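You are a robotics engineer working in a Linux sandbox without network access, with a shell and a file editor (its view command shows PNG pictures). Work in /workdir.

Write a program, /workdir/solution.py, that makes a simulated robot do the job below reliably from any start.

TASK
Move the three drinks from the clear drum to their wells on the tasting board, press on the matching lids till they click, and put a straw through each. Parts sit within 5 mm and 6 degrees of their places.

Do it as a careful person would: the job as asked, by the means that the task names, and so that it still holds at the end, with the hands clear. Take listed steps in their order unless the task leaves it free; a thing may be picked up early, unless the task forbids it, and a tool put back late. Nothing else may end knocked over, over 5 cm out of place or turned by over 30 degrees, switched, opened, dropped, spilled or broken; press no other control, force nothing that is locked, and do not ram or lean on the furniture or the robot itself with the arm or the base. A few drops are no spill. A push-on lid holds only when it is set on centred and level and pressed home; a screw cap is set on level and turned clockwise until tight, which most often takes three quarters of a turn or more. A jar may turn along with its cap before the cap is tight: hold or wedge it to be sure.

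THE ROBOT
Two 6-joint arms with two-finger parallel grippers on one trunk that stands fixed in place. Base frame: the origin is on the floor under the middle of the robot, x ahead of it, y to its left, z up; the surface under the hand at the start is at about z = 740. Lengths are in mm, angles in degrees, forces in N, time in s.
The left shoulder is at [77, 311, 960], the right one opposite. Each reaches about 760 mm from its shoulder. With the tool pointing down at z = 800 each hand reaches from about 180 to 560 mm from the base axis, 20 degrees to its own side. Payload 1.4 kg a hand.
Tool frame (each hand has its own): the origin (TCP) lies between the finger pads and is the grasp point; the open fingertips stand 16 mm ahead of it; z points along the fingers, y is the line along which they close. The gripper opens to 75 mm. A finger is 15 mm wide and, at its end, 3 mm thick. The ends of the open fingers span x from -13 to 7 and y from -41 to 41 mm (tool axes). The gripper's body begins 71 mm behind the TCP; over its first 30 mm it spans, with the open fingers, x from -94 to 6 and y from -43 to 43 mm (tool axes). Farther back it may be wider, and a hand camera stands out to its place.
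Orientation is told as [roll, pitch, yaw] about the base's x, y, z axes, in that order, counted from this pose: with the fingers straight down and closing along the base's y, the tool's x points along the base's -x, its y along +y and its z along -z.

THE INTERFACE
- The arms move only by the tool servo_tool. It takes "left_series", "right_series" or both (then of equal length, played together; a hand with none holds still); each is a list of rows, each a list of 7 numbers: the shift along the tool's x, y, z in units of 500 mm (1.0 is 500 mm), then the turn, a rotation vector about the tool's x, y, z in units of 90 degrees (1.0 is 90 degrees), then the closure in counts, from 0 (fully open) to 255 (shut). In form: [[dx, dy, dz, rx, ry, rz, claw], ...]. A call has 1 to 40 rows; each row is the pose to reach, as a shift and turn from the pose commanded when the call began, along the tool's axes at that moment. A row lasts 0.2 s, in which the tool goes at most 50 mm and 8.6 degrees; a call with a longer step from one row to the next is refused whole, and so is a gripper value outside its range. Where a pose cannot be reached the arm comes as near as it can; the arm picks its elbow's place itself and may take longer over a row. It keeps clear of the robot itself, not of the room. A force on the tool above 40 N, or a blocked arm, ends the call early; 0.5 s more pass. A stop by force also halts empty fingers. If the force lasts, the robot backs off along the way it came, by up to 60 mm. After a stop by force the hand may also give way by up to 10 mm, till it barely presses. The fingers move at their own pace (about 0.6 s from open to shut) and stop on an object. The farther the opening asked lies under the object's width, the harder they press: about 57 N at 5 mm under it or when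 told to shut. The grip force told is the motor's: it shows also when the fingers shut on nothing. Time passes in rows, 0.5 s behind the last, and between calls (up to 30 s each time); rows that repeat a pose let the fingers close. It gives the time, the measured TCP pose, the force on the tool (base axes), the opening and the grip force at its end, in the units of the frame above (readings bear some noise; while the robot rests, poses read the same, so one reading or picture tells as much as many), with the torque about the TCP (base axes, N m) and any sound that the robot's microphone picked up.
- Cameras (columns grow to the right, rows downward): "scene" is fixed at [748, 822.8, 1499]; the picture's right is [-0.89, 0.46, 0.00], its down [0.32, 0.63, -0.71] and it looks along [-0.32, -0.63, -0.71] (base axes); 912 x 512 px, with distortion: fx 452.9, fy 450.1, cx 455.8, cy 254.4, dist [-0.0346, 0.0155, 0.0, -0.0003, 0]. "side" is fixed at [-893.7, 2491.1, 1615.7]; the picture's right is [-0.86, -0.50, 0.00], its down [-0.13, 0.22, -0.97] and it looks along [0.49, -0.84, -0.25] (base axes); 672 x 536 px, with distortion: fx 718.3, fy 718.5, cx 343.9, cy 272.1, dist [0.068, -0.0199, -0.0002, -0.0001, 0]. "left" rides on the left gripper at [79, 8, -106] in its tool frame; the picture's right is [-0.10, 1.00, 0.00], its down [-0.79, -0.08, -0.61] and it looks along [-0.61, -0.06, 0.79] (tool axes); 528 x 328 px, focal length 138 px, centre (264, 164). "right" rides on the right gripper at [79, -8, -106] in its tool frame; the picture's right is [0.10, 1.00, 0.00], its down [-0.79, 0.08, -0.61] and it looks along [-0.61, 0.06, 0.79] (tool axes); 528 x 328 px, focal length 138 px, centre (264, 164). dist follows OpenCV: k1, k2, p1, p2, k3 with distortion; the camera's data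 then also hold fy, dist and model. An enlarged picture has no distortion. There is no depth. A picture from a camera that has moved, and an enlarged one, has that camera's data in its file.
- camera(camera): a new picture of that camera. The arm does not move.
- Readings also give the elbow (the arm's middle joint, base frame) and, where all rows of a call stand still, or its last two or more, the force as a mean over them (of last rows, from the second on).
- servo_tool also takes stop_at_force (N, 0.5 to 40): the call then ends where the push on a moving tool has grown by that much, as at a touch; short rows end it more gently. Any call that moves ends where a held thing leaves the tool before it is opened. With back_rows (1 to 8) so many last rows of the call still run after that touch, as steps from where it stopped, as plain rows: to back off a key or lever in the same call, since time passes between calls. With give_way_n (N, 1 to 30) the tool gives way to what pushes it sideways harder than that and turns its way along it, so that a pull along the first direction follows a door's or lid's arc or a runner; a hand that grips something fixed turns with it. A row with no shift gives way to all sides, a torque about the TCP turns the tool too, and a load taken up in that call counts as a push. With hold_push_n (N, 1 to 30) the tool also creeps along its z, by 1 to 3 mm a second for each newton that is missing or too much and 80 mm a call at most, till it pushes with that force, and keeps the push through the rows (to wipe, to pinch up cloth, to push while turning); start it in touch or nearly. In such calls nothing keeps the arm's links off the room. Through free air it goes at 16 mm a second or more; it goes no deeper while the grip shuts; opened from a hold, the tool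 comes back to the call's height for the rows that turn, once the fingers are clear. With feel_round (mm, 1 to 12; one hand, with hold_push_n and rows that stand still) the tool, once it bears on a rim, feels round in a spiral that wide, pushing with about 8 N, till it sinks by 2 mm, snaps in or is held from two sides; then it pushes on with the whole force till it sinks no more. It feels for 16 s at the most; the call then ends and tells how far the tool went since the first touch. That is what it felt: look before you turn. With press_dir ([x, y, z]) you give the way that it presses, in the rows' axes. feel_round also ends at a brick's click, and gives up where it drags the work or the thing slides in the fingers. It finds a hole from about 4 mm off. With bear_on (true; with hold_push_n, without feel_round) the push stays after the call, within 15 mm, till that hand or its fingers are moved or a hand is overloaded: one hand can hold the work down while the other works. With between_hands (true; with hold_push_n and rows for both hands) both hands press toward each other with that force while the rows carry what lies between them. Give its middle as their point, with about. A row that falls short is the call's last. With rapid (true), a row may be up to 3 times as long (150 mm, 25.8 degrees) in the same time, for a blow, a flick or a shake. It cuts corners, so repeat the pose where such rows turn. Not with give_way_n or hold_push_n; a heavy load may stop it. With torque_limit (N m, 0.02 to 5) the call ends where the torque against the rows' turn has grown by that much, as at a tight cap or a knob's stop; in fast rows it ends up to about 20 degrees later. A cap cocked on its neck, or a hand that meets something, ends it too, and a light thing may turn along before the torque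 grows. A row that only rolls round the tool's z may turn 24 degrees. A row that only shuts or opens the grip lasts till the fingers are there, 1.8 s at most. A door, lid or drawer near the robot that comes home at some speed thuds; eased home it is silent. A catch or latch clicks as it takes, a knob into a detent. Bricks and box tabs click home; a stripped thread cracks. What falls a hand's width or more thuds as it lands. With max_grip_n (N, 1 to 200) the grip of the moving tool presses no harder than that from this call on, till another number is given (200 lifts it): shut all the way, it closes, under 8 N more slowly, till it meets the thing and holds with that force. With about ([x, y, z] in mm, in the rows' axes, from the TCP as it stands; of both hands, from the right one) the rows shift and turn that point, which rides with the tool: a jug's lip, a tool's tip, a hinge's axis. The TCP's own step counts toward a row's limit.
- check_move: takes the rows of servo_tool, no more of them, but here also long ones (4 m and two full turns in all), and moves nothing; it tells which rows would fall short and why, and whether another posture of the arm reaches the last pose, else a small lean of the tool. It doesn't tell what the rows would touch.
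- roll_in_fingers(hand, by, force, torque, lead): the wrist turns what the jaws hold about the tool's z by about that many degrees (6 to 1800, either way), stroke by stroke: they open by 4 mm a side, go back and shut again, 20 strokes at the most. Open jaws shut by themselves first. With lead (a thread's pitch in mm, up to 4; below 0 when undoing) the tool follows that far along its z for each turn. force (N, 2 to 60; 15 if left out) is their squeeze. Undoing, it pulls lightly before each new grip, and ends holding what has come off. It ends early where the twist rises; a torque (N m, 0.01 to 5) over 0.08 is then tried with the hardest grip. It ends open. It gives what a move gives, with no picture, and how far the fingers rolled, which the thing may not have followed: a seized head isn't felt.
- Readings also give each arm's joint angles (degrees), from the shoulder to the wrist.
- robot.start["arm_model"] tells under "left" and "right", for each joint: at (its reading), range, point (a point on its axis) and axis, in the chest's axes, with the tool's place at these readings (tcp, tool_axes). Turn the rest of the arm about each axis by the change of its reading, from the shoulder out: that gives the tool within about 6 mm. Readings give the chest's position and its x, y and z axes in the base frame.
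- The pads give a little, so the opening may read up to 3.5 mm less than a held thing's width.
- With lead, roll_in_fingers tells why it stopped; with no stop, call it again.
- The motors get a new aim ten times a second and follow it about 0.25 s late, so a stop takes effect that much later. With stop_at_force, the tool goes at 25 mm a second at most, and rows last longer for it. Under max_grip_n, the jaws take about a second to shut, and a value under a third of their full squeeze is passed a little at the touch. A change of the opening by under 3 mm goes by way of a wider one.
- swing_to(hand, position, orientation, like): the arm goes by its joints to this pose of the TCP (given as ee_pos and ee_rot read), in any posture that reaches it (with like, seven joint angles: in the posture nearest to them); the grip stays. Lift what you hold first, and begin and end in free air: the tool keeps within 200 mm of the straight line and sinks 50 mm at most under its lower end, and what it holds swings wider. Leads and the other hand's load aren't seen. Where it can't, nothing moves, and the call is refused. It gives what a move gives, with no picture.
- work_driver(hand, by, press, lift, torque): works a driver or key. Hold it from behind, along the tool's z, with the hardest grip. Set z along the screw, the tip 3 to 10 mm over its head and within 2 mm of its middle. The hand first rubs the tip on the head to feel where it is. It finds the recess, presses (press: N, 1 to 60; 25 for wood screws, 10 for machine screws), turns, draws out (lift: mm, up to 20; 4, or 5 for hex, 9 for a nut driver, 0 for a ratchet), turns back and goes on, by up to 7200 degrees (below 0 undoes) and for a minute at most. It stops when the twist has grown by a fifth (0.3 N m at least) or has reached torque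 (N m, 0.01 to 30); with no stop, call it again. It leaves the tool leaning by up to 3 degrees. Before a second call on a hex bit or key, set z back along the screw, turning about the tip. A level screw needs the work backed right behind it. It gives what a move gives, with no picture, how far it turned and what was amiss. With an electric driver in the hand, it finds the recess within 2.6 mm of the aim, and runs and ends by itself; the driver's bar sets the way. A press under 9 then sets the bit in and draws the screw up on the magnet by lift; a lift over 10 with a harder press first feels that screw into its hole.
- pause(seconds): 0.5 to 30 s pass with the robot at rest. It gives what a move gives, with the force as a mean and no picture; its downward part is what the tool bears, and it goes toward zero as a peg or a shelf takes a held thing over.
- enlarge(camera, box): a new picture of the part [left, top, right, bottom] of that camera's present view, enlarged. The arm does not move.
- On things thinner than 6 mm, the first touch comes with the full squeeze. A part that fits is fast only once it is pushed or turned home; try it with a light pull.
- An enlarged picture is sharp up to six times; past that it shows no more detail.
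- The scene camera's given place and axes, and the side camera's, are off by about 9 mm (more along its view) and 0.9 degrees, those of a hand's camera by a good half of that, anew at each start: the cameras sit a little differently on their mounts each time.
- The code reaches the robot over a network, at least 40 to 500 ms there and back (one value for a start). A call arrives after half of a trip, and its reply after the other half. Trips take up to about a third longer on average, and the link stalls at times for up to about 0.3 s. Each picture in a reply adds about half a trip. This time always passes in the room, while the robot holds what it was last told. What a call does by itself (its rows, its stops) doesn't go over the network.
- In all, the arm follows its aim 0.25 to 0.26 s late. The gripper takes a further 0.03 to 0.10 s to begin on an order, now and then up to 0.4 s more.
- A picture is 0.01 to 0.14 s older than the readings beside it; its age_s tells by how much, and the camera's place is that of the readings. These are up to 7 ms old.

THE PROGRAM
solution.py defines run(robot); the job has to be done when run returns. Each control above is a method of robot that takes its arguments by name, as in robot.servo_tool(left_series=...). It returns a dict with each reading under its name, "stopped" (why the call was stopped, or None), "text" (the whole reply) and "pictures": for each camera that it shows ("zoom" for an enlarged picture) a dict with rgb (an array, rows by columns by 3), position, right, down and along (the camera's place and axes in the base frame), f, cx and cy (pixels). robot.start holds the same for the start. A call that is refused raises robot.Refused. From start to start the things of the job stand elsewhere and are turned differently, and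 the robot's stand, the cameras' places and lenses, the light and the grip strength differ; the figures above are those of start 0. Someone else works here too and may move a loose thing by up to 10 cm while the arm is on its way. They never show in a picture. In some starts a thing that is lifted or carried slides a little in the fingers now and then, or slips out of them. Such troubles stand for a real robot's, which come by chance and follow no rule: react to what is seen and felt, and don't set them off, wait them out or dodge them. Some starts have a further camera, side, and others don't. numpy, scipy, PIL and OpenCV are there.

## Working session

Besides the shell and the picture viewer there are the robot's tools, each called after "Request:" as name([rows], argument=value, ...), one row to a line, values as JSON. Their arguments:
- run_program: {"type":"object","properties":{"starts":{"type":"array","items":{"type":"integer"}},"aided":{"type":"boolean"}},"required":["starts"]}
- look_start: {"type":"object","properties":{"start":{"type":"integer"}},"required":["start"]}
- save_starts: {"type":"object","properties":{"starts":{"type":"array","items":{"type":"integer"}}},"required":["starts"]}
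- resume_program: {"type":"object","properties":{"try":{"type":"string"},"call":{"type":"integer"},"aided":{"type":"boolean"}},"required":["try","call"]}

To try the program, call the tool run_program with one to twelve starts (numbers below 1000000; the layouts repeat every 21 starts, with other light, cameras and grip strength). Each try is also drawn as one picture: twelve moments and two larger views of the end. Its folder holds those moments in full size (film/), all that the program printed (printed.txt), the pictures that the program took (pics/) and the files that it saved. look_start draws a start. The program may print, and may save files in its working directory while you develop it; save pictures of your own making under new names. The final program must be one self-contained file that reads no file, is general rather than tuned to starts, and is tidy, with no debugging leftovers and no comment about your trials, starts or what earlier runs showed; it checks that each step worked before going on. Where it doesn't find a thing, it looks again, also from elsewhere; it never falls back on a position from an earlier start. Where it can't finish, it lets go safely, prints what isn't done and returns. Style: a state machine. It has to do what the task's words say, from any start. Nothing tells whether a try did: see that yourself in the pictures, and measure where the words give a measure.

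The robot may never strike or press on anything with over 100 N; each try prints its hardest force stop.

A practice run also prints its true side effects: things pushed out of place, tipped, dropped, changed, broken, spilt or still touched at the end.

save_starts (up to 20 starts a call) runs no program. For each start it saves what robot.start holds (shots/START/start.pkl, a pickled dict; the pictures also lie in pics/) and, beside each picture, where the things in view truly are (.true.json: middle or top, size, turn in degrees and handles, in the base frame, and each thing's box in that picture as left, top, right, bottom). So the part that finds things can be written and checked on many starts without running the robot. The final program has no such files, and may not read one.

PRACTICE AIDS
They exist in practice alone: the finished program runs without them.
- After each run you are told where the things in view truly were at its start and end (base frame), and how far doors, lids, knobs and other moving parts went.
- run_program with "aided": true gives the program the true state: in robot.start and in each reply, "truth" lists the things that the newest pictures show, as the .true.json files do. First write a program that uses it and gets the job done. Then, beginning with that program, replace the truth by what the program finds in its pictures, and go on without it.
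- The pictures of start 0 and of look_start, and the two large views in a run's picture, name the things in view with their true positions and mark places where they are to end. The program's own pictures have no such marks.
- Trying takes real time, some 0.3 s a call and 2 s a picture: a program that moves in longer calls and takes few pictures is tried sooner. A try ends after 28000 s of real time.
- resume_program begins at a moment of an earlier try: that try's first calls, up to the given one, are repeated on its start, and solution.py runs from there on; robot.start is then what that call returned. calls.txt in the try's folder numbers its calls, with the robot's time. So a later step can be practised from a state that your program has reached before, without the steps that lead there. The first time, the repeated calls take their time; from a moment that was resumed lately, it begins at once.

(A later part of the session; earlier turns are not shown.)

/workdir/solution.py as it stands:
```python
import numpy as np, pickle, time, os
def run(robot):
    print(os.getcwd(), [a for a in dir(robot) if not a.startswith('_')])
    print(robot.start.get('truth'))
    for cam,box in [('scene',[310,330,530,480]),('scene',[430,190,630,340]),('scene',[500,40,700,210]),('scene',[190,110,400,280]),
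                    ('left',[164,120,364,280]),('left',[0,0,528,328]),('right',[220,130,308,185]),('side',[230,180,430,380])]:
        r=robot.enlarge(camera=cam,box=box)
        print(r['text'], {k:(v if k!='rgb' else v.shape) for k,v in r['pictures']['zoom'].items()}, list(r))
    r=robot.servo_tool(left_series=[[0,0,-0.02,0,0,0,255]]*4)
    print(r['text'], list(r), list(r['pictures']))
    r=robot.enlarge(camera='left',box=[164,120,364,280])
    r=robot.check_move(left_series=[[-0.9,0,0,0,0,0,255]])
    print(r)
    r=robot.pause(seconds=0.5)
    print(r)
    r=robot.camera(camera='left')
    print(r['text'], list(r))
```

View /workdir/pics/a.png

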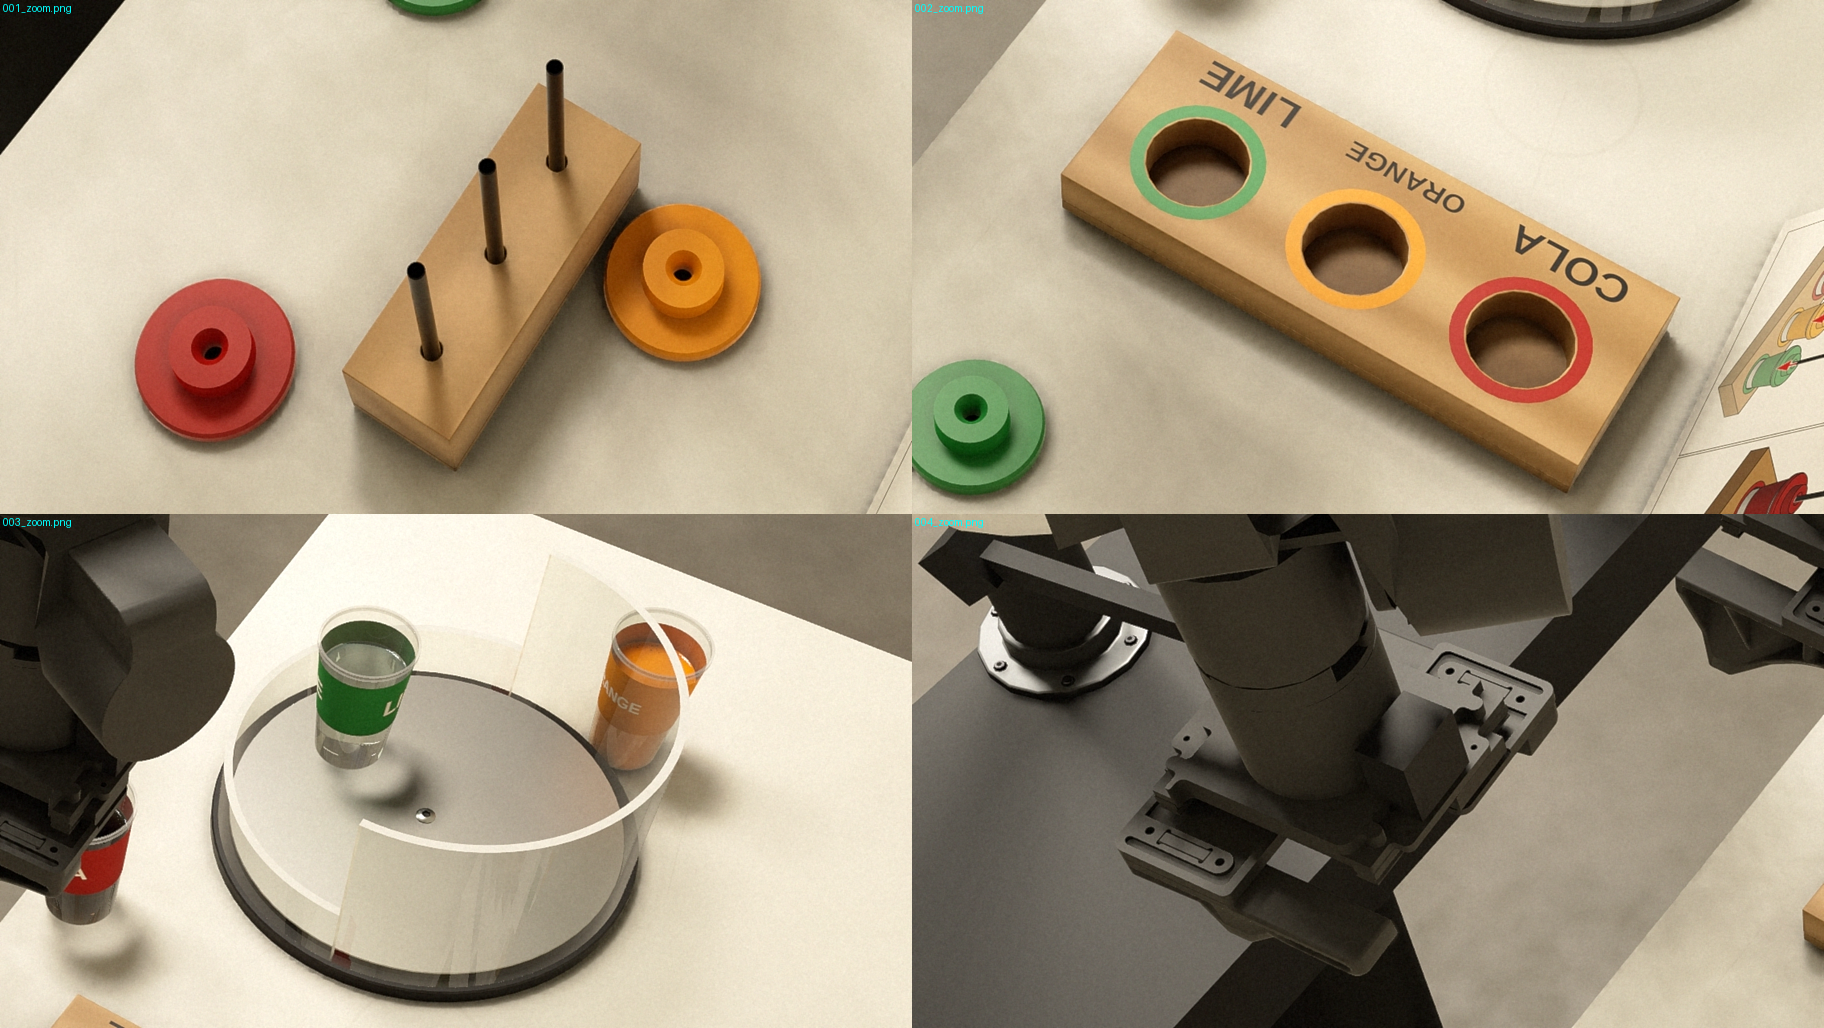

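View /workdir/pics/b.png

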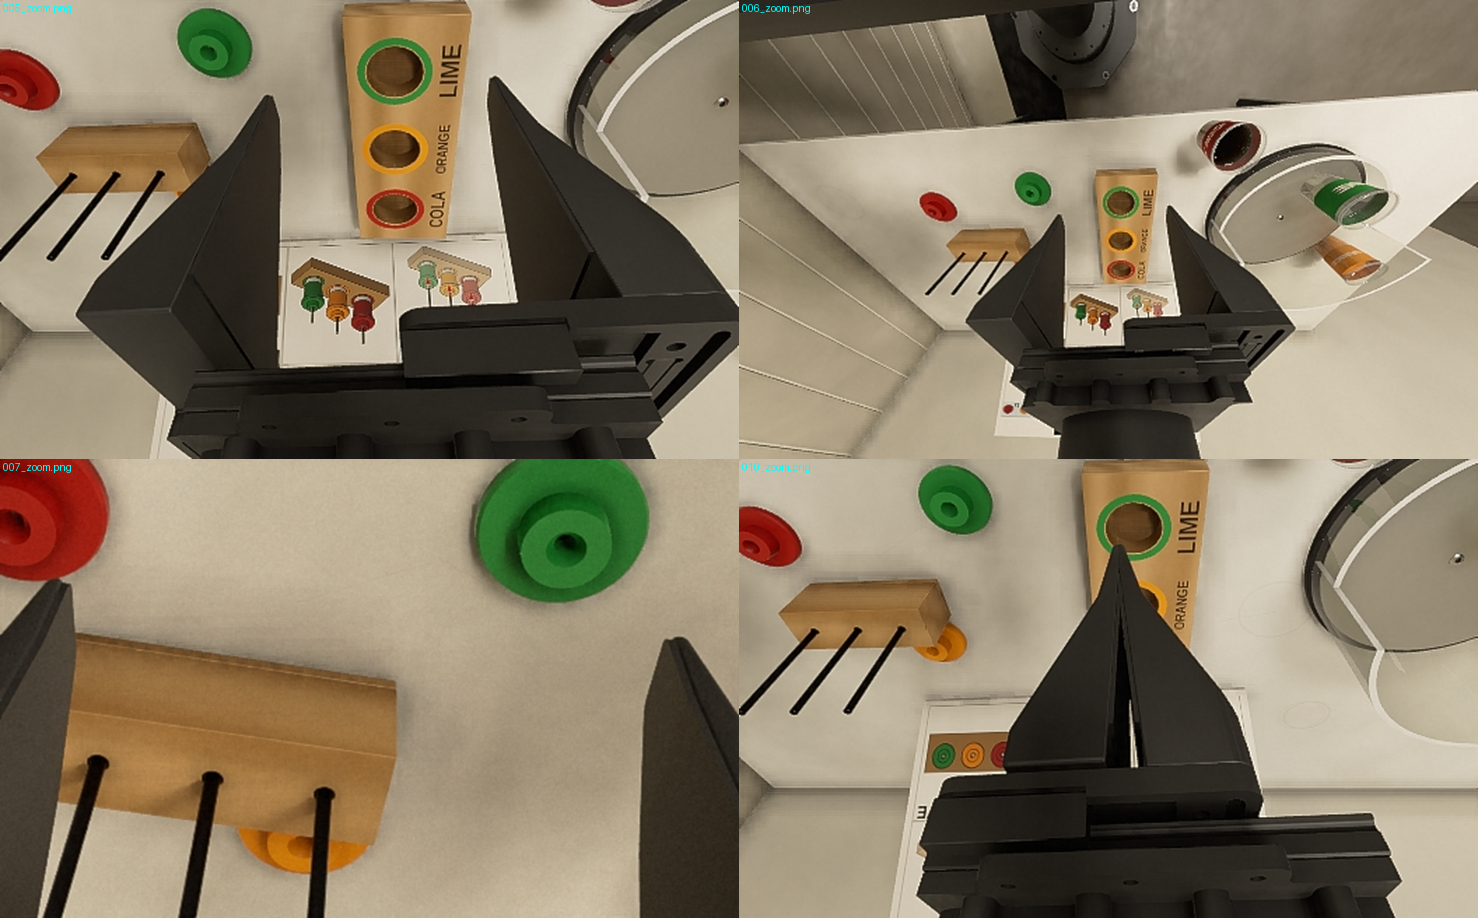

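```bash
cd /workdir; mkdir -p dev; cat > dev/u.py <<'EOF'
import json, pickle, numpy as np, cv2
from PIL import Image
from scipy.spatial.transform import Rotation as Rot
np.set_printoptions(precision=2,suppress=True,linewidth=170)
def load(p):
    d=json.load(open(p.replace('.png','.json')))
    d={k:(np.array(v) if isinstance(v,list) else v) for k,v in d.items()}
    d['rgb']=np.array(Image.open(p).convert('RGB')); return d
def truth(s):
    T={}
    for c in ['scene','left','right','side']:
        try: t=json.load(open(f'/workdir/shots/{s}/pics/000_{c}.true.json'))
        except Exception: continue
        for x in t['things']: T[(x['name'],tuple(x['centre']))]=x
    return list(T.values())
EOF
cat > dev/g1.py <<'EOF'
from u import *
p=load('../runs/003_start20/pics/002_zoom.png')
c=np.float32([[264,31],[768,298],[665,466],[149,174]])
o=np.float32([[135,-50],[-135,-50],[-135,50],[135,50]])
H=cv2.getPerspectiveTransform(c,(o*[5,-5]+[700,300]).astype(np.float32))
w=cv2.warpPerspective(p['rgb'],H,(1400,600))
for x in range(0,1400,50): cv2.line(w,(x,0),(x,600),(0,0,255),1)
for y in range(0,600,50): cv2.line(w,(0,y),(1400,y),(0,0,255),1)
Image.fromarray(w).save('../pics/a.png')
for s in range(21):
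    T=truth(s)
    b=[t for t in T if 'board' in t['name']][0]; a=np.radians(b['yaw']); ex=np.array([np.cos(a),np.sin(a)]); ey=np.array([-ex[1],ex[0]])
    f=lambda p:'%d/%d'%(np.hypot(p[0]-60,p[1]-300),np.hypot(p[0]-60,p[1]+300))
    g=lambda n:[t for t in T if n in t['name']]
    print(s,'wells',[f(np.array(b['centre'][:2])+ex*k*82+ey*12) for k in(-1,0,1)],'cups',[f(g(n+' taster cup')[0]['centre']) for n in('cola','orange','lime')],'lids',[f(g(n+' taster lid')[0]['centre']) for n in('red','orange','green')],'straws',[f(t['centre']) for t in g('straw')])
EOF
cd dev; python3 g1.py | tr -d "'"
```

```text
0 wells [546/706, 468/645, 391/589] cups [259/582, 538/992, 389/798] lids [678/414, 494/436, 542/338] straws [569/471, 601/453, 634/438]
1 wells [486/732, 411/665, 340/601] cups [493/914, 272/734, 410/901] lids [709/659, 446/459, 514/370] straws [537/496, 566/474, 597/455]
2 wells [549/603, 499/638, 459/681] cups [434/837, 334/678, 306/768] lids [527/417, 408/484, 729/471] straws [607/516, 637/499, 668/486]
3 wells [771/447, 766/508, 770/574] cups [730/804, 544/584, 553/499] lids [711/228, 667/322, 810/256] straws [739/331, 755/309, 773/291]
4 wells [438/690, 430/614, 438/539] cups [417/877, 495/873, 566/778] lids [659/422, 620/328, 560/417] straws [607/516, 637/499, 668/486]
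5 wells [500/610, 418/572, 337/545] cups [286/797, 375/850, 438/824] lids [777/410, 434/407, 586/278] straws [569/471, 601/453, 634/438]
6 wells [567/639, 515/559, 472/479] cups [482/825, 354/757, 290/643] lids [765/537, 563/384, 662/372] straws [640/498, 671/485, 704/475]
7 wells [403/556, 452/503, 510/459] cups [344/781, 430/914, 266/589] lids [665/266, 334/401, 663/485] straws [571/405, 606/388, 642/377]
8 wells [347/576, 429/606, 510/646] cups [278/703, 480/940, 513/803] lids [749/413, 433/425, 518/356] straws [537/496, 566/474, 597/455]
9 wells [500/587, 418/562, 336/547] cups [353/697, 511/786, 252/663] lids [730/350, 732/513, 588/540] straws [604/451, 637/436, 672/426]
10 wells [482/504, 418/444, 360/393] cups [159/568, 417/724, 314/798] lids [708/246, 482/277, 617/409] straws [540/360, 576/341, 614/328]
11 wells [527/567, 452/511, 379/464] cups [357/754, 535/991, 318/616] lids [619/306, 734/466, 677/566] straws [569/471, 601/453, 634/438]
12 wells [476/655, 404/589, 338/528] cups [271/688, 478/900, 390/787] lids [398/432, 472/346, 588/621] straws [569/471, 601/453, 634/438]
13 wells [429/669, 511/710, 593/758] cups [317/609, 444/871, 330/804] lids [595/579, 712/390, 481/510] straws [640/498, 671/485, 704/475]
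14 wells [346/594, 425/644, 505/699] cups [307/669, 489/882, 498/781] lids [654/533, 558/584, 434/519] straws [569/471, 601/453, 634/438]
15 wells [422/400, 365/462, 319/530] cups [201/543, 327/724, 261/742] lids [389/314, 606/437, 679/296] straws [540/360, 576/341, 614/328]
16 wells [382/535, 324/474, 278/421] cups [301/629, 372/764, 195/646] lids [682/227, 468/426, 449/265] straws [581/340, 619/327, 658/320]
17 wells [726/567, 730/503, 742/445] cups [578/582, 765/730, 692/724] lids [840/411, 555/442, 708/188] straws [739/331, 755/309, 773/291]
18 wells [539/667, 532/592, 537/519] cups [308/599, 405/795, 514/769] lids [732/510, 410/370, 544/348] straws [604/451, 637/436, 672/426]
19 wells [535/543, 501/598, 479/659] cups [419/831, 285/617, 307/754] lids [552/348, 371/455, 721/372] straws [604/451, 637/436, 672/426]
20 wells [523/662, 445/605, 368/554] cups [237/631, 533/983, 360/830] lids [616/348, 618/526, 440/422] straws [569/471, 601/453, 634/438]
```

View /workdir/pics/a.png

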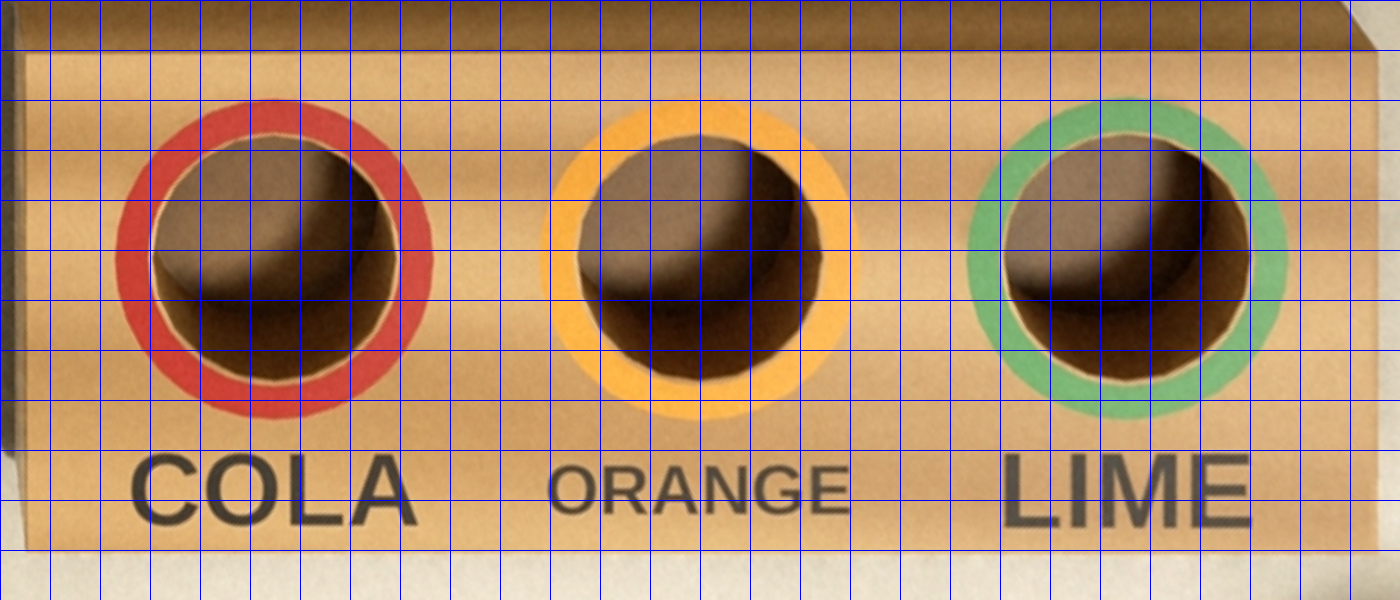

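```bash
cd /workdir; cat > dev/core0.py <<'EOF'
import numpy as np, pickle, time
from scipy.spatial.transform import Rotation as Rot
DOWN = np.diag([-1., 1., -1.])
def rot(v): return Rot.from_rotvec(v, degrees=True).as_matrix()
def rvec(R): return Rot.from_matrix(R).as_rotvec(degrees=True)
def attitude(yaw, tilt=0., roll=0.): return rot([0,0,yaw]) @ rot([0,-tilt,0]) @ rot([roll,0,0]) @ DOWN
LOG=[]
class Arm:
    def __init__(s, robot, name):
        s.robot, s.name = robot, name
        s.take(robot.start); s.cp, s.cR = s.p.copy(), s.R.copy(); s.claw=0
    def take(s, r):
        s.r=r
        s.p=np.array(r[s.name+'_ee_pos']); s.R=Rot.from_euler('xyz', r[s.name+'_ee_rot'], degrees=True).as_matrix()@DOWN
        s.q=np.array(r[s.name+'_joint angles']); s.f=np.array(r.get(s.name+'_mean force', r[s.name+'_wrist_force'])); s.w=r[s.name+'_grip_width']
    def send(s, poses, **kw):
        rows=[[*map(float,s.cR.T@(p-s.cp)/500), *map(float,rvec(s.cR.T@R)/90), s.claw] for p,R in poses]
        r=s.robot.servo_tool(**{s.name+'_series':rows}, **kw)
        s.take(r)
        if r['stopped']:
            print('STOPPED', r['stopped']); s.cp,s.cR=s.p.copy(),s.R.copy()
        else: s.cp,s.cR=np.array(poses[-1][0],float),poses[-1][1]
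        LOG.append(dict(k='move',arm=s.name,cp=s.cp,cR=s.cR,p=s.p,R=s.R,q=s.q,f=s.f,r={k:v for k,v in r.items() if k!='pictures'}))
        return r
    def go(s,p,R=None,step=30,hold=0,**kw):
        p=np.array(p,float); R=s.cR if R is None else R
        v=rvec(R@s.cR.T); n=int(max(1,np.ceil(np.linalg.norm(p-s.cp)/step),np.ceil(np.linalg.norm(v)/7)))
        return s.send([(s.cp+(p-s.cp)*k/n, rot(v*k/n)@s.cR) for k in list(range(1,n+1))+[n]*hold],**kw)
    def zoom(s,box,cam=None,tag=''):
        r=s.robot.enlarge(camera=cam or s.name,box=[float(b) for b in box]); pic=r['pictures']['zoom']
        LOG.append(dict(k='pic',arm=s.name,cam=cam or s.name,tag=tag,pic=pic,cp=s.cp,cR=s.cR,p=s.p,R=s.R,q=s.q,w=s.w,truth=r.get('truth'))); return pic
    def zoom_on(s,pts,cam=None,margin=20,tag=''):
        st=s.robot.start['pictures'][cam or s.name] if 'pictures' in s.robot.start and s.robot.start['pictures'] else None
        if cam is None:
            sg=1 if s.name=='left' else -1
            C=s.p+s.R@[79,8*sg,-106]; A=np.array([[-.1*sg,1,0],[-.79,-.08*sg,-.61],[-.61,-.06*sg,.79]])@s.R.T; f,cx,cy,W,H=138.4,264,164,528,328
        else:
            C=st['position'];A=np.array([st['right'],st['down'],st['along']]);f,cx,cy=st['f'],st['cx'],st['cy'];H,W=st['rgb'].shape[:2]
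        X=(np.array(pts)-C)@A.T; uv=X[:,:2]/np.maximum(X[:,2:],10)*f+[cx,cy]
        lo=np.clip(uv.min(0)-margin,0,[W-30,H-30]);hi=np.clip(uv.max(0)+margin,30,[W,H])
        return s.zoom([*lo,*hi],cam,tag)
def dump(): pickle.dump(LOG,open('log.pkl','wb'))
np.set_printoptions(precision=1,suppress=True,linewidth=200)
EOF
cat > dev/e1.py <<'EOF'
def run(robot):
    L=Arm(robot,'left');Rr=Arm(robot,'right')
    board=[[476+a,152+b,770] for a in(-135,135) for b in(-50,50)]
    t0=time.time()
    L.zoom([190,130,340,223],tag='fingers');Rr.zoom([190,130,340,223],tag='fingers')
    Rr.go([250,-300,1000],attitude(0))
    for p,yaw,tilt in [((330,140,950),0,0),((400,140,950),0,0),((470,140,950),0,0),((470,140,900),0,0),((470,140,900),-30,0),((470,140,900),-70,0),((470,140,900),40,0),((470,140,900),0,20),((470,140,900),0,40),((540,140,920),0,40),((540,140,920),0,20),((400,140,900),0,0),((400,60,920),0,0),((400,220,920),0,0),((430,140,880),0,10)]:
        L.go(p,attitude(yaw,tilt),hold=2)
        print(p,yaw,tilt,L.p-L.cp,rvec(L.R@L.cR.T),L.f,L.r['t'],round(time.time()-t0))
        L.zoom_on(board,tag='board')
    for ax in range(3):
        for d in [2]*5+[-2]*10+[2]*5:
            p=L.cp.copy();p[ax]+=d
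            L.go(p,hold=1)
            print(ax,L.cp,L.p,rvec(L.R@L.cR.T),L.q,L.f)
            if len(LOG)%3==0: L.zoom_on(board,tag='board')
    print(time.time()-t0,L.r['t'])
    dump()
EOF
cat dev/core0.py dev/e1.py > solution.py
```

```text
(no output)
```

Request:
run_program(starts=[20], aided=true)

```text
start 20: the program ran to its end; ended at 94 s after 122 calls; force stops 0; side effects: none; picture: runs/004_start20/film.png
truly, at the start (base frame, mm): tasting board middle [476.0, 152.0, 755.0], turned 178.0 degrees; cola taster cup middle [297.0, 285.0, 783.0], turned -14.0 degrees; black steel straw middle [480.0, -85.0, 816.0], turned -90.0 degrees; orange taster cup middle [521.0, 569.0, 784.0], turned 140.0 degrees; black steel straw middle [480.0, -130.0, 816.0], turned -90.0 degrees; lime taster cup middle [380.0, 466.0, 797.0], turned 101.0 degrees; black steel straw middle [480.0, -175.0, 816.0], turned -90.0 degrees; red taster lid middle [398.0, -215.0, 750.0], turned -114.0 degrees; orange taster lid middle [542.0, -87.0, 750.0], turned 170.0 degrees; green taster lid middle [370.0, -13.0, 750.0], turned 17.0 degrees
truly, at the end (base frame, mm): tasting board middle [476.0, 152.0, 755.0], turned 178.0 degrees; cola taster cup middle [297.0, 285.0, 783.0], turned -14.0 degrees; black steel straw middle [480.0, -85.0, 816.0], turned -90.0 degrees; orange taster cup middle [521.0, 569.0, 784.0], turned 140.0 degrees; black steel straw middle [480.0, -130.0, 816.0], turned -90.0 degrees; lime taster cup middle [380.0, 466.0, 797.0], turned 101.0 degrees; black steel straw middle [480.0, -175.0, 816.0], turned -90.0 degrees; red taster lid middle [398.0, -215.0, 750.0], turned -114.0 degrees; orange taster lid middle [542.0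, -87.0, 750.0], turned 170.0 degrees; green taster lid middle [370.0, -13.0, 750.0], turned 17.0 degrees; tasting leaflet middle [739.0, 72.0, 873.0], turned -88.0 degrees
-0.4] [24.1 27.7  0.  92.1 50.5 93.2 23.5] [-1.4  1.1 -0.7]
1 [430. 138. 880.] [409.3 135.4 879.5] [-1.  -0.2 -0.4] [24.  27.7  0.  92.1 50.5 93.2 23.5] [ 0.3  0.3 -0.3]
1 [430. 140. 880.] [409.4 135.6 879.6] [-1.  -0.2 -0.4] [24.  27.7  0.  92.1 50.5 93.2 23.5] [ 1.1 -1.2  0.7]
2 [430. 140. 882.] [409.4 135.7 879.7] [-1.  -0.2 -0.3] [24.  27.7  0.  92.1 50.5 93.2 23.5] [-0.1 -0.5  0.4]
2 [430. 140. 884.] [409.4 135.8 879.8] [-1.  -0.2 -0.3] [24.  27.7  0.  92.1 50.5 93.2 23.5] [-0.9 -0.8  0.2]
2 [430. 140. 886.] [409.4 135.9 880. ] [-1.  -0.1 -0.3] [23.9 27.7  0.  92.1 50.5 93.2 23.5] [-1.6 -0.5 -1.9]
2 [430. 140. 888.] [408.8 136.3 879.9] [-0.9  0.  -0.3] [23.9 27.7  0.  92.1 50.7 93.2 23.5] [-0.6 -0.3 -1.7]
2 [430. 140. 890.] [407.3 137.  880.1] [-0.8  0.3 -0.2] [23.9 27.7  0.  92.  51.1 93.2 23.4] [-2.2 -0.4 -2.2]
2 [430. 140. 888.] [407.5 137.  880.1] [-0.8  0.3 -0.2] [23.9 27.7  0.  92.  51.1 93.2 23.5] [-1.6 -0.6 -1.4]
2 [430. 140. 886.] [407.6 137.  880.1] [-0.8  0.2 -0.2] [23.9 27.7  0.  92.  51.  93.2 23.5] [-0.9  0.5 -0.6]
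2 [430. 140. 884.] [407.7 137.  880. ] [-0.8  0.2 -0.2] [23.9 27.7  0.  92.  51.  93.2 23.5] [-0.4  0.  -0.3]
2 [430. 140. 882.] [407.7 137.1 880. ] [-0.8  0.2 -0.2] [23.9 27.7  0.  92.1 51.  93.2 23.4] [ 2.  -1.   0.8]
2 [430. 140. 880.] [407.7 137.2 879.8] [-0.8  0.2 -0.2] [23.9 27.7  0.  92.1 51.  93.2 23.4] [ 2.4 -2.   1.9]
2 [430. 140. 878.] [407.7 137.3 879.6] [-0.7  0.3 -0.2] [23.9 27.7  0.  92.1 51.  93.2 23.4] [ 1.5 -1.7  1.7]
2 [430. 140. 876.] [408.1 137.1 879.6] [-0.8  0.2 -0.2] [23.9 27.7  0.  92.1 50.9 93.2 23.4] [ 1.4 -1.8  1.8]
2 [430. 140. 874.] [408.7 136.8 878.5] [-0.9  0.  -0.3] [23.9 27.7  0.  92.3 50.5 93.2 23.5] [ 1.6 -2.   2.4]
2 [430. 140. 872.] [409.5 136.7 877.7] [-0.9 -0.2 -0.2] [23.9 27.7  0.  92.5 50.1 93.2 23.5] [ 1.  -2.4  2.2]
2 [430. 140. 870.] [409.  136.7 875.9] [-0.9 -0.2 -0.2] [23.9 27.8  0.  92.9 49.6 93.2 23.5] [ 1.4 -1.5  1.5]
2 [430. 140. 872.] [409.  136.8 875.8] [-0.9 -0.2 -0.2] [23.8 27.8  0.  92.9 49.6 93.2 23.5] [ 1.  -0.7  2.5]
2 [430. 140. 874.] [409.  136.9 875.8] [-0.9 -0.2 -0.2] [23.8 27.7  0.  92.9 49.6 93.2 23.5] [ 0.4 -1.3  0.6]
2 [430. 140. 876.] [409.  137.  875.9] [-0.9 -0.2 -0.2] [23.8 27.7  0.  92.9 49.6 93.2 23.4] [ 0.  -0.5  0.1]
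2 [430. 140. 878.] [409. 137. 876.] [-0.9 -0.2 -0.2] [23.8 27.7  0.  92.9 49.7 93.2 23.5] [-0.9  0.1 -0.2]
2 [430. 140. 880.] [409.  137.  876.1] [-0.9 -0.2 -0.2] [23.8 27.7  0.  92.9 49.7 93.3 23.5] [-2.8  0.  -0.5]
80.60763573646545 94.2
```

```bash
cd /workdir; head -56 runs/004_start20/printed.txt
```

```text
(330, 140, 950) 0 0 [-10.1   0.2   0.3] [-0.4  1.2  0.5] [-5.8  1.8 -2.3] 3.4 3
(400, 140, 950) 0 0 [-2.2 -5.7  2.9] [-1.3 -1.   0.5] [-7.4  2.1 -2.7] 5.0 5
(470, 140, 950) 0 0 [-18.9  -6.4   4.2] [-1.4 -1.6  0.6] [-12.5   3.2  -4.1] 6.4 6
(470, 140, 900) 0 0 [-23.9  -4.7  -1.3] [-0.4  1.   0.4] [ 4.3 -2.9  1.7] 7.9 8
(470, 140, 900) -30 0 [-23.2   2.3  -1.6] [-0.4  0.9  1.5] [1.2 0.1 0.3] 10.0 9
(470, 140, 900) -70 0 [-22.5   3.4 -12.6] [0.3 2.4 1.5] [ 9.7 -4.1  0.7] 12.2 12
(470, 140, 900) 40 0 [-25.2  -2.6 -11.7] [-0.1  2.1 -1.6] [ 9.2 -3.3  0.5] 16.5 15
(470, 140, 900) 0 20 [-22.5   2.  -12.1] [-0.4  2.2  1.4] [ 7.5 -2.8  0.6] 19.0 17
(470, 140, 900) 0 40 [-22.9   1.  -11.9] [-0.3  2.3  0.5] [ 5.8 -2.6 -0.1] 20.7 19
(540, 140, 920) 0 40 [-21.   -0.8   5.9] [-0.5 -1.8  0.9] [-6.5  2.5 -1.4] 22.4 21
(540, 140, 920) 0 20 [-18.7   0.    6. ] [ 0.5 -2.2 -0.2] [-8.3  2.7 -2.1] 24.0 22
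(400, 140, 900) 0 0 [-12.3   4.3 -12.9] [ 1.1 -0.4 -0.3] [ 7.3 -1.9 -0.3] 26.1 24
(400, 60, 920) 0 0 [-18.3   5.3   1.7] [-0.1 -1.9 -0.6] [-6.7  4.6 -1.9] 27.8 25
(400, 220, 920) 0 0 [-21.7   2.2  -6.5] [1.4 1.5 0.9] [ 7.3 -1.8  0.7] 30.1 27
(430, 140, 880) 0 10 [-21.    0.6  10.4] [-1.4 -0.6 -1.1] [-0.   0.6  2.8] 32.0 29
0 [432. 140. 880.] [408.8 141.2 888.4] [-1.1 -0.4 -0.9] [23.3 26.4  0.  92.  51.6 92.9 22.2] [-1.8  2.   1.3]
0 [434. 140. 880.] [408.5 141.6 885.6] [-0.9  0.  -0.9] [23.2 26.9  0.  92.  51.6 93.  22.3] [-4.2  2.2  1. ]
0 [436. 140. 880.] [408.3 142.2 882.9] [-0.8  0.4 -0.7] [23.2 27.3  0.  92.  51.6 93.  22.2] [-6.1  3.3 -1.1]
0 [438. 140. 880.] [411.7 141.7 882.9] [-0.9  0.1 -0.7] [23.1 27.7  0.  91.2 51.6 93.  22.2] [-7.  2. -1.]
0 [440. 140. 880.] [413.4 141.2 882.6] [-0.9  0.1 -0.7] [23.  28.1  0.  90.8 51.6 93.  22.2] [-6.9  2.6 -1.1]
0 [438. 140. 880.] [413.4 140.7 882.7] [-0.9  0.1 -0.7] [23.1 28.1  0.  90.8 51.6 93.  22.2] [-5.4  2.1  0.6]
0 [436. 140. 880.] [413.3 140.4 882.6] [-0.9  0.  -0.8] [23.2 28.1  0.  90.8 51.6 93.  22.3] [-2.4  0.8  0.1]
0 [434. 140. 880.] [413.3 140.3 882.7] [-0.9  0.  -0.8] [23.2 28.1  0.  90.8 51.6 93.  22.3] [0.1 0.6 2.1]
0 [432. 140. 880.] [411.9 140.1 882. ] [-0.8  0.2 -0.7] [23.2 28.1  0.  91.  51.6 93.  22.3] [ 3.7 -1.2  2.4]
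0 [430. 140. 880.] [408.7 141.3 879.1] [-0.6  0.8 -0.8] [23.3 28.   0.  91.7 51.5 93.  22.3] [ 4.1 -1.8  1.3]
0 [428. 140. 880.] [405.8 142.2 875.8] [-0.4  1.2 -0.7] [23.3 28.   0.  92.5 51.2 93.  22.4] [ 4.2 -1.6  1.9]
0 [426. 140. 880.] [405.1 142.4 875.2] [-0.4  1.3 -0.6] [23.3 28.   0.  92.8 51.1 93.  22.5] [ 5.2 -1.5  1.1]
0 [424. 140. 880.] [402.3 142.5 873.1] [-0.2  1.7 -0.5] [23.5 28.   0.  93.3 51.  93.  22.7] [ 6.2 -2.6 -0.6]
0 [422. 140. 880.] [399.5 143.  870.6] [ 0.   2.1 -0.5] [23.5 27.9  0.  93.9 50.8 93.  22.8] [ 7.6 -1.9 -0.6]
0 [420. 140. 880.] [397.1 143.5 869.4] [ 0.   2.2 -0.6] [23.7 27.7  0.  94.7 50.5 93.1 22.9] [ 7.3 -2.4  0.3]
0 [422. 140. 880.] [397.1 143.4 869.4] [ 0.   2.2 -0.6] [23.7 27.7  0.  94.7 50.5 93.1 22.9] [ 5.1 -0.8 -1. ]
0 [424. 140. 880.] [397.2 143.5 869.3] [ 0.   2.2 -0.6] [23.6 27.7  0.  94.7 50.5 93.1 22.9] [ 2.7 -0.7 -1.1]
0 [426. 140. 880.] [397.3 143.6 869.3] [ 0.   2.2 -0.5] [23.6 27.7  0.  94.6 50.5 93.1 22.9] [-1.1  1.2 -1.1]
0 [428. 140. 880.] [399.1 142.9 870.4] [-0.1  1.9 -0.5] [23.6 27.7  0.  94.3 50.5 93.1 22.9] [-1.5  1.4 -2.9]
0 [430. 140. 880.] [402.3 142.2 872.8] [-0.3  1.4 -0.4] [23.5 27.7  0.  93.7 50.5 93.1 22.9] [-4.2  1.3 -1.1]
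1 [430. 142. 880.] [402.4 142.8 872.6] [-0.3  1.4 -0.3] [23.4 27.7  0.  93.7 50.5 93.1 22.8] [-1.5  0.2 -0.6]
1 [430. 144. 880.] [403.  143.5 872.8] [-0.3  1.3 -0.3] [23.3 27.7  0.  93.7 50.5 93.1 22.8] [-0.9  0.2  0. ]
1 [430. 146. 880.] [403.1 143.7 872.9] [-0.3  1.3 -0.2] [23.3 27.7  0.  93.7 50.5 93.1 22.8] [ 0.3 -0.2 -0.9]
1 [430. 148. 880.] [404.  145.4 873.1] [-0.3  1.3 -0. ] [23.  27.7  0.  93.7 50.5 93.1 22.8] [ 1.4 -1.5 -1.3]
1 [430. 150. 880.] [404.8 147.4 872.9] [-0.3  1.3  0.3] [22.6 27.7  0.  93.7 50.5 93.1 22.7] [ 1.4 -1.6 -1.1]
1 [430. 148. 880.] [404.8 147.3 873. ] [-0.3  1.3  0.3] [22.7 27.7  0.  93.7 50.5 93.1 22.7] [-0.2  0.  -0.8]
1 [430. 146. 880.] [404.5 146.7 873.1] [-0.3  1.3  0.3] [22.7 27.7  0.  93.7 50.5 93.1 22.8] [ 0.1  0.2 -1.7]
1 [430. 144. 880.] [404.3 145.8 873.2] [-0.3  1.3  0.1] [22.9 27.7  0.  93.7 50.5 93.1 22.8] [-0.4 -0.8 -1.2]
1 [430. 142. 880.] [404.2 145.2 873.3] [-0.3  1.2  0.1] [23.  27.7  0.  93.7 50.5 93.1 22.8] [-2.1  1.  -1.3]
1 [430. 140. 880.] [404.  144.5 873.3] [-0.3  1.2 -0. ] [23.1 27.7  0.  93.6 50.5 93.1 22.9] [-3.9  2.7 -1.7]
1 [430. 138. 880.] [404.1 141.9 874.1] [-0.4  1.1 -0.4] [23.4 27.7  0.  93.4 50.5 93.1 22.9] [-2.8  2.7 -1.3]
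1 [430. 136. 880.] [404.8 139.5 875.4] [-0.5  0.8 -0.6] [23.7 27.7  0.  93.1 50.5 93.1 23. ] [-4.3  2.7 -2. ]
1 [430. 134. 880.] [406.3 137.3 876.8] [-0.7  0.4 -0.5] [23.9 27.7  0.  92.7 50.5 93.1 23.2] [-4.8  3.3 -2.1]
1 [430. 132. 880.] [406.9 135.  878.1] [-0.9  0.2 -0.6] [24.2 27.8  0.  92.4 50.5 93.2 23.4] [-4.4  3.3 -1. ]
1 [430. 130. 880.] [408.1 133.4 879.4] [-1.  -0.1 -0.6] [24.3 27.8  0.  92.1 50.5 93.2 23.6] [-4.4  3.6 -1.2]
1 [430. 132. 880.] [408.3 133.5 879.4] [-1.  -0.1 -0.6] [24.3 27.8  0.  92.1 50.5 93.2 23.5] [-3.2  2.3 -0.8]
1 [430. 134. 880.] [408.4 133.6 879.5] [-1.  -0.1 -0.6] [24.3 27.8  0.  92.1 50.5 93.2 23.5] [-3.2  2.3 -0.2]
1 [430. 136. 880.] [409.1 134.9 879.4] [-1.  -0.2 -0.4] [24.1 27.7  0.  92.1 50.5 93.2 23.5] [-1.4  1.1 -0.7]
1 [430. 138. 880.] [409.3 135.4 879.5] [-1.  -0.2 -0.4] [24.  27.7  0.  92.1 50.5 93.2 23.5] [ 0.3  0.3 -0.3]
1 [430. 140. 880.] [409.4 135.6 879.6] [-1.  -0.2 -0.4] [24.  27.7  0.  92.1 50.5 93.2 23.5] [ 1.1 -1.2  0.7]
2 [430. 140. 882.] [409.4 135.7 879.7] [-1.  -0.2 -0.3] [24.  27.7  0.  92.1 50.5 93.2 23.5] [-0.1 -0.5  0.4]
```

```bash
cd /workdir/dev; cat > kin.py <<'EOF'
from u import *
JI=[0,1,3,4,5,6]
def rot(v): return Rot.from_rotvec(v, degrees=True).as_matrix()
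def rvec(R): return Rot.from_matrix(R).as_rotvec(degrees=True)
DOWN=np.diag([-1.,1,-1])
def attitude(yaw, tilt=0., roll=0.): return rot([0,0,yaw]) @ rot([0,-tilt,0]) @ rot([roll,0,0]) @ DOWN
class Kin:
    def __init__(s,start,name):
        m=start['arm_model'][name]; c=np.array(start['chest position']); A=np.array(start['chest axes'])
        s.at=np.array(m['at'])[JI]; s.rng=np.array(m['range'])[JI]; s.pt=np.array(m['point'])[JI]@A+c; s.ax=np.array(m['axis'])[JI]@A
        s.ax/=np.linalg.norm(s.ax,axis=1)[:,None]
        s.tcp=np.array(m['tcp'])@A+c; s.R=Rot.from_matrix((np.array(m['tool_axes'])@A).T).as_matrix()
    def fk(s,q):
        R=np.eye(3);t=np.zeros(3);P=[];A=[]
        for i in range(6):
            P.append(R@s.pt[i]+t);A.append(R@s.ax[i])
            Q=rot(s.ax[i]*(q[i]-s.at[i])); t=t+R@(s.pt[i]-Q@s.pt[i]); R=R@Q
        p=R@s.tcp+t; P=np.array(P);A=np.array(A)
        J=np.vstack([np.cross(A,p-P).T,A.T]); s.P=P
        return p,R@s.R,J
    def ik(s,p,R,q):
        q=np.array(q,float)
        for _ in range(30):
            a,B,J=s.fk(q); e=np.r_[p-a,np.radians(rvec(R@B.T))]
            q+=np.clip(np.degrees(np.linalg.solve(J,e)),-10,10)
        return q
EOF
cat > a1.py <<'EOF'
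from kin import *
st=pickle.load(open('../shots/20/start.pkl','rb')); K=Kin(st,'left')
for n in('left','right'):
  for s in (20,0,3):
    k=Kin(pickle.load(open(f'../shots/{s}/start.pkl','rb')),n); p,R,J=k.fk([0,0,90,0,90,0]); print(n,p,rvec(R),k.P.ravel(),)
  print(J[3:].T.ravel())
L=pickle.load(open('../runs/004_start20/log.pkl','rb'))
for i,e in enumerate([e for e in L if e['k']=='move' and e['arm']=='left'][:36]):
    q=e['q'][JI]; p,R,J=K.fk(q); q2=K.ik(e['p'],e['R'],q)
    tau=J[:3].T@e['f']/1000+J[3:].T@e['r']['left_moment']
    qc=K.ik(e['cp']+([-21,3,-4] if i>1 else 0),e['cR'],q)
    print(i,(p-e['p']).round(1),qc-q2,-tau)
EOF
python3 a1.py
```

```text
left [ 565.34  299.7  1239.85] [ 0.02 89.99 -0.01] [  60.02  299.88  918.9    80.03  299.82  959.8    79.96  299.85 1223.82  325.    299.77 1283.86  399.02  299.76 1323.31  434.32  299.71 1283.84]
left [ 565.37  299.51 1240.06] [ 0.01 90.   -0.02] [  60.02  299.78  919.1    80.05  299.77  960.     80.05  299.73 1224.02  324.99  299.66 1284.03  399.    299.63 1323.54  434.3   299.63 1284.08]
left [ 565.27  300.04 1240.35] [ 0.01 89.99  0.  ] [  60.    300.    919.4    80.02  299.93  960.3    80.01  299.99 1224.3   325.01  299.97 1284.29  398.94  299.98 1323.79  434.25  299.99 1284.3 ]
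[ 0.  0. -1. -0.  1.  0. -0.  1.  0. -0.  1.  0. -0. -0.  1. -1.  0. -0.]
right [ 565.08 -300.29 1239.8 ] [ 0.02 90.   -0.02] [  59.78 -300.12  918.9    79.82 -300.11  959.8    79.79 -300.09 1223.75  324.75 -300.18 1283.79  398.78 -300.22 1323.3   434.07 -300.29 1283.76]
right [ 565.09 -300.41 1240.05] [ 0.02 90.   -0.01] [  59.78 -300.22  919.1    79.77 -300.2   960.     79.73 -300.21 1224.03  324.74 -300.33 1284.03  398.8  -300.39 1323.53  434.05 -300.34 1284.04]
right [ 565.34 -299.94 1240.3 ] [-0.   90.    0.01] [  60.   -300.    919.4    80.01 -299.98  960.3    80.02 -299.99 1224.31  325.05 -299.99 1284.3   399.   -300.02 1323.78  434.36 -300.03 1284.23]
[ 0.  0.  1. -0.  1.  0. -0.  1. -0. -0.  1. -0.  0.  0. -1.  1.  0.  0.]
0 [ 0.1 -0.  -0.4] [-0.24  1.22 -1.76 -0.34  0.91 -0.73] [-0.37 -0.76 -2.09 -1.37  0.2   0.  ]
1 [-0.6 -0.  -0. ] [-0.48  1.54 -1.58  1.48  0.79 -0.98] [-0.42 -0.91 -2.26 -1.65  0.19  0.01]
2 [-0.2 -0.3 -0.5] [-0.69  0.58  1.11  0.3   0.73 -1.28] [-0.73 -1.64 -3.2  -2.86  0.22  0.05]
3 [ 0.3 -0.1 -0.2] [-0.72 -0.95  2.1  -1.94  0.73 -1.12] [-0.35  0.88  1.47  1.03  0.33 -0.19]
4 [ 0.  -0.3  0.1] [ 0.22 -0.37  1.08 -1.39  0.73 -1.28] [ 0.31  0.06  0.22  0.15  0.   -0.06]
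5 [-0.1 -0.4 -0. ] [ 0.36 -2.62  2.33 -1.94  0.8  -1.14] [-0.01  0.91  2.73  2.35 -0.04  0.29]
6 [-0.1 -0.1  0.1] [-0.67 -2.06  1.4  -1.29  0.74  0.96] [ 0.13  0.79  2.61  2.21  0.14 -0.29]
7 [-0.4  0.2 -0.5] [ 0.26 -1.93  1.28 -1.4   0.83 -1.43] [ 0.13  0.74  2.53  1.88  0.02 -0.19]
8 [-0.  -0.3 -0.1] [ 0.06 -1.74  1.37 -1.88  0.78 -1.21] [-0.1   0.31  1.94  1.27  0.17 -0.14]
9 [ 0.3 -0.6  0.4] [-0.73  1.36 -0.47  0.67 -1.22 -1.2 ] [ 0.24 -0.75 -2.3  -1.5  -0.17 -0.02]
10 [-0.3 -0.5 -0.5] [-0.67  1.39 -0.42  0.94 -1.26 -0.02] [-0.05 -1.16 -2.59 -2.09 -0.06  0.1 ]
11 [ 0.1  0.1 -0.3] [ 0.15 -2.17  1.34  0.77 -1.17  0.44] [ 0.44  0.49  2.23  1.88 -0.26  0.01]
12 [ 0.3 -0.3  0.1] [ 0.04  1.58 -0.98  1.05 -0.94  0.65] [-0.17 -0.93 -2.37 -1.82 -0.13  0.28]
13 [-0.3 -0.4 -0.1] [-0.5  -1.64  1.47 -1.61 -1.02 -1.39] [ 0.07  0.47  2.2   1.67 -0.02 -0.16]
14 [-0.1 -0.3 -0.3] [ 0.1   1.62  0.94 -1.42  1.22  0.96] [ 0.14  0.9   0.52 -0.15  0.04  0.08]
15 [-0.2 -0.5 -0.2] [-0.03  1.72  0.32 -1.21  0.97  0.72] [ 0.35  0.15 -0.58 -0.74 -0.07  0.14]
16 [-0.1  0.1 -0.6] [-0.12  1.64 -0.22 -1.04  0.93  0.6 ] [ 0.02 -0.07 -1.3  -1.23  0.02  0.17]
17 [-0.4 -0.2 -0.4] [-0.13  1.59 -0.8  -0.82  0.97  0.46] [ 0.13 -0.97 -2.46 -1.72 -0.    0.19]
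18 [ 0.  -0.6  0.4] [-0.12  1.56 -0.77 -0.52  0.93  0.39] [-0.49 -0.96 -2.52 -1.8   0.28  0.15]
19 [ 0.1 -0.1 -0.1] [-0.2   1.56 -0.85 -0.45  0.92  0.31] [-0.24 -0.99 -2.57 -1.81  0.15  0.16]
20 [-0.2 -0.2 -0.2] [-0.16  1.13 -0.17 -0.69  0.93  0.35] [-0.16 -0.24 -1.66 -1.43  0.15  0.11]
21 [-0.4 -0.6 -0.1] [-0.11  0.81  0.3  -0.74  0.91  0.5 ] [-0.18 -0.2  -0.8  -0.66  0.11  0.1 ]
22 [-0.4 -0.5 -0.2] [-0.01  0.42  0.93 -0.96  0.93  0.6 ] [ 0.19  0.68  0.39 -0.12 -0.01  0.06]
23 [ 0.   0.1 -0.4] [-0.01  0.04  1.33 -1.21  0.91  0.59] [0.07 1.09 1.69 0.85 0.05 0.04]
24 [-0.  -0.4  0.2] [ 0.1  -0.37  1.25 -1.35  0.99  0.76] [-0.08  0.74  1.62  1.    0.06  0.02]
25 [ 0.  -0.1  0.2] [ 0.16 -0.72  1.   -1.18  0.95  0.69] [-0.    0.96  1.77  0.99  0.05  0.04]
26 [-0.4  0.1 -0.5] [ 0.28 -1.07  1.38 -1.3   0.99  0.71] [ 0.19  0.76  1.88  1.22 -0.03  0.04]
27 [-0.3 -0.4 -0.4] [ 0.24 -1.45  1.43 -1.42  0.96  0.64] [-0.    0.27  1.92  1.55  0.06 -0.03]
28 [ 0.3 -0.1  0.2] [ 0.26 -1.82  1.37 -1.44  0.93  0.63] [ 0.43  0.4   2.27  1.81 -0.15  0.03]
29 [-0.4 -0.4 -0.6] [ 0.32 -1.87  1.13 -1.24  1.    0.78] [ 0.28  0.7   2.45  1.76 -0.06 -0.05]
30 [-0.4 -0.3 -0.6] [ 0.18 -1.49  0.59 -1.07  0.98  0.65] [ 0.44 -0.01  1.28  1.12 -0.15  0.05]
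31 [-0.2  0.2 -0.5] [ 0.08 -1.13  0.02 -0.88  0.96  0.55] [ 0.11 -0.17  0.61  0.65  0.04  0.04]
32 [ 0.2 -0.1 -0.1] [-0.01 -0.76 -0.54 -0.71  0.93  0.36] [ 0.17 -0.55 -0.76 -0.38 -0.04  0.1 ]
33 [-0.1 -0.1 -0. ] [-0.13 -0.42 -0.77 -0.5   0.89  0.26] [ 0.17 -1.19 -1.29 -0.44 -0.04  0.12]
34 [ 0.1 -0.2  0. ] [-0.15 -0.05 -0.72 -0.38  0.86  0.17] [-0.26 -0.77 -1.65 -1.06  0.17  0.08]
35 [ 0.3 -0.1  0.2] [-0.33 -0.2  -0.54 -0.43  0.82 -0.1 ] [-0.2  -0.37 -0.63 -0.38  0.16  0.03]
```

```bash
cd /workdir; sed -n '/^JI=/p;/^class Kin/,$p' dev/kin.py > dev/kin0.py; cat > dev/e2.py <<'EOF'
def run(robot):
    A={n:Arm(robot,n) for n in('left','right')}
    b=[t for t in robot.start['truth'] if 'board' in t['name']][0]
    c=np.array(b['centre'])
    board=[c+rot([0,0,b['yaw']])@[x,y,15] for x in(-135,135) for y in(-50,50)]
    rng=np.random.default_rng(1)
    pickle.dump({k:v for k,v in robot.start.items()},open('start.pkl','wb'))
    for n,sg in(('left',1),('right',-1)):
        A[n].zoom([190,130,340,223],tag='fingers')
        A[n].go([280,300*sg,1000],attitude(0))
    for n,sg in(('left',1),('right',-1)):
        L=A[n];K=Kin(robot.start,n)
        k=0
        while k<22:
            p=c+[rng.uniform(-110,50),rng.uniform(-70,70),rng.uniform(160,210)]
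            az=np.degrees(np.arctan2(p[1]-300*sg,p[0]-60))
            R=attitude(az+rng.uniform(-70,70),rng.uniform(-5,35))
            q=K.ik(p,R,L.q[JI])
            if np.any(q<K.rng[:,0]+5) or np.any(q>K.rng[:,1]-5) or q[2]<35 or np.linalg.norm(K.fk(q)[0]-p)>1: continue
            k+=1
            L.go(p,R,hold=2)
            print(n,q,q-K.ik(L.p,L.R,q),L.f)
            L.zoom_on(board,tag='board')
        p=c+[-60,0,170];R=attitude(np.degrees(np.arctan2(p[1]-300*sg,p[0]-60)))
        L.go(p,R); q=K.ik(p,R,L.q[JI])
        for d in [4,0,-1,-2,-3,-4,-3,-2,-1,0,1]:
            p,R,_=K.fk(q+d*np.array([1,1,-1,1,1,1]))
            L.go(p,R,hold=2)
            print(n,d,q+d*np.array([1,1,-1,1,1,1])-K.ik(L.p,L.R,q),L.f)
            L.zoom_on(board,tag='board')
        L.go([280,300*sg,1000],attitude(0))
    dump()
EOF
cat dev/core0.py dev/kin0.py dev/e2.py > solution.py
```

```text
(no output)
```

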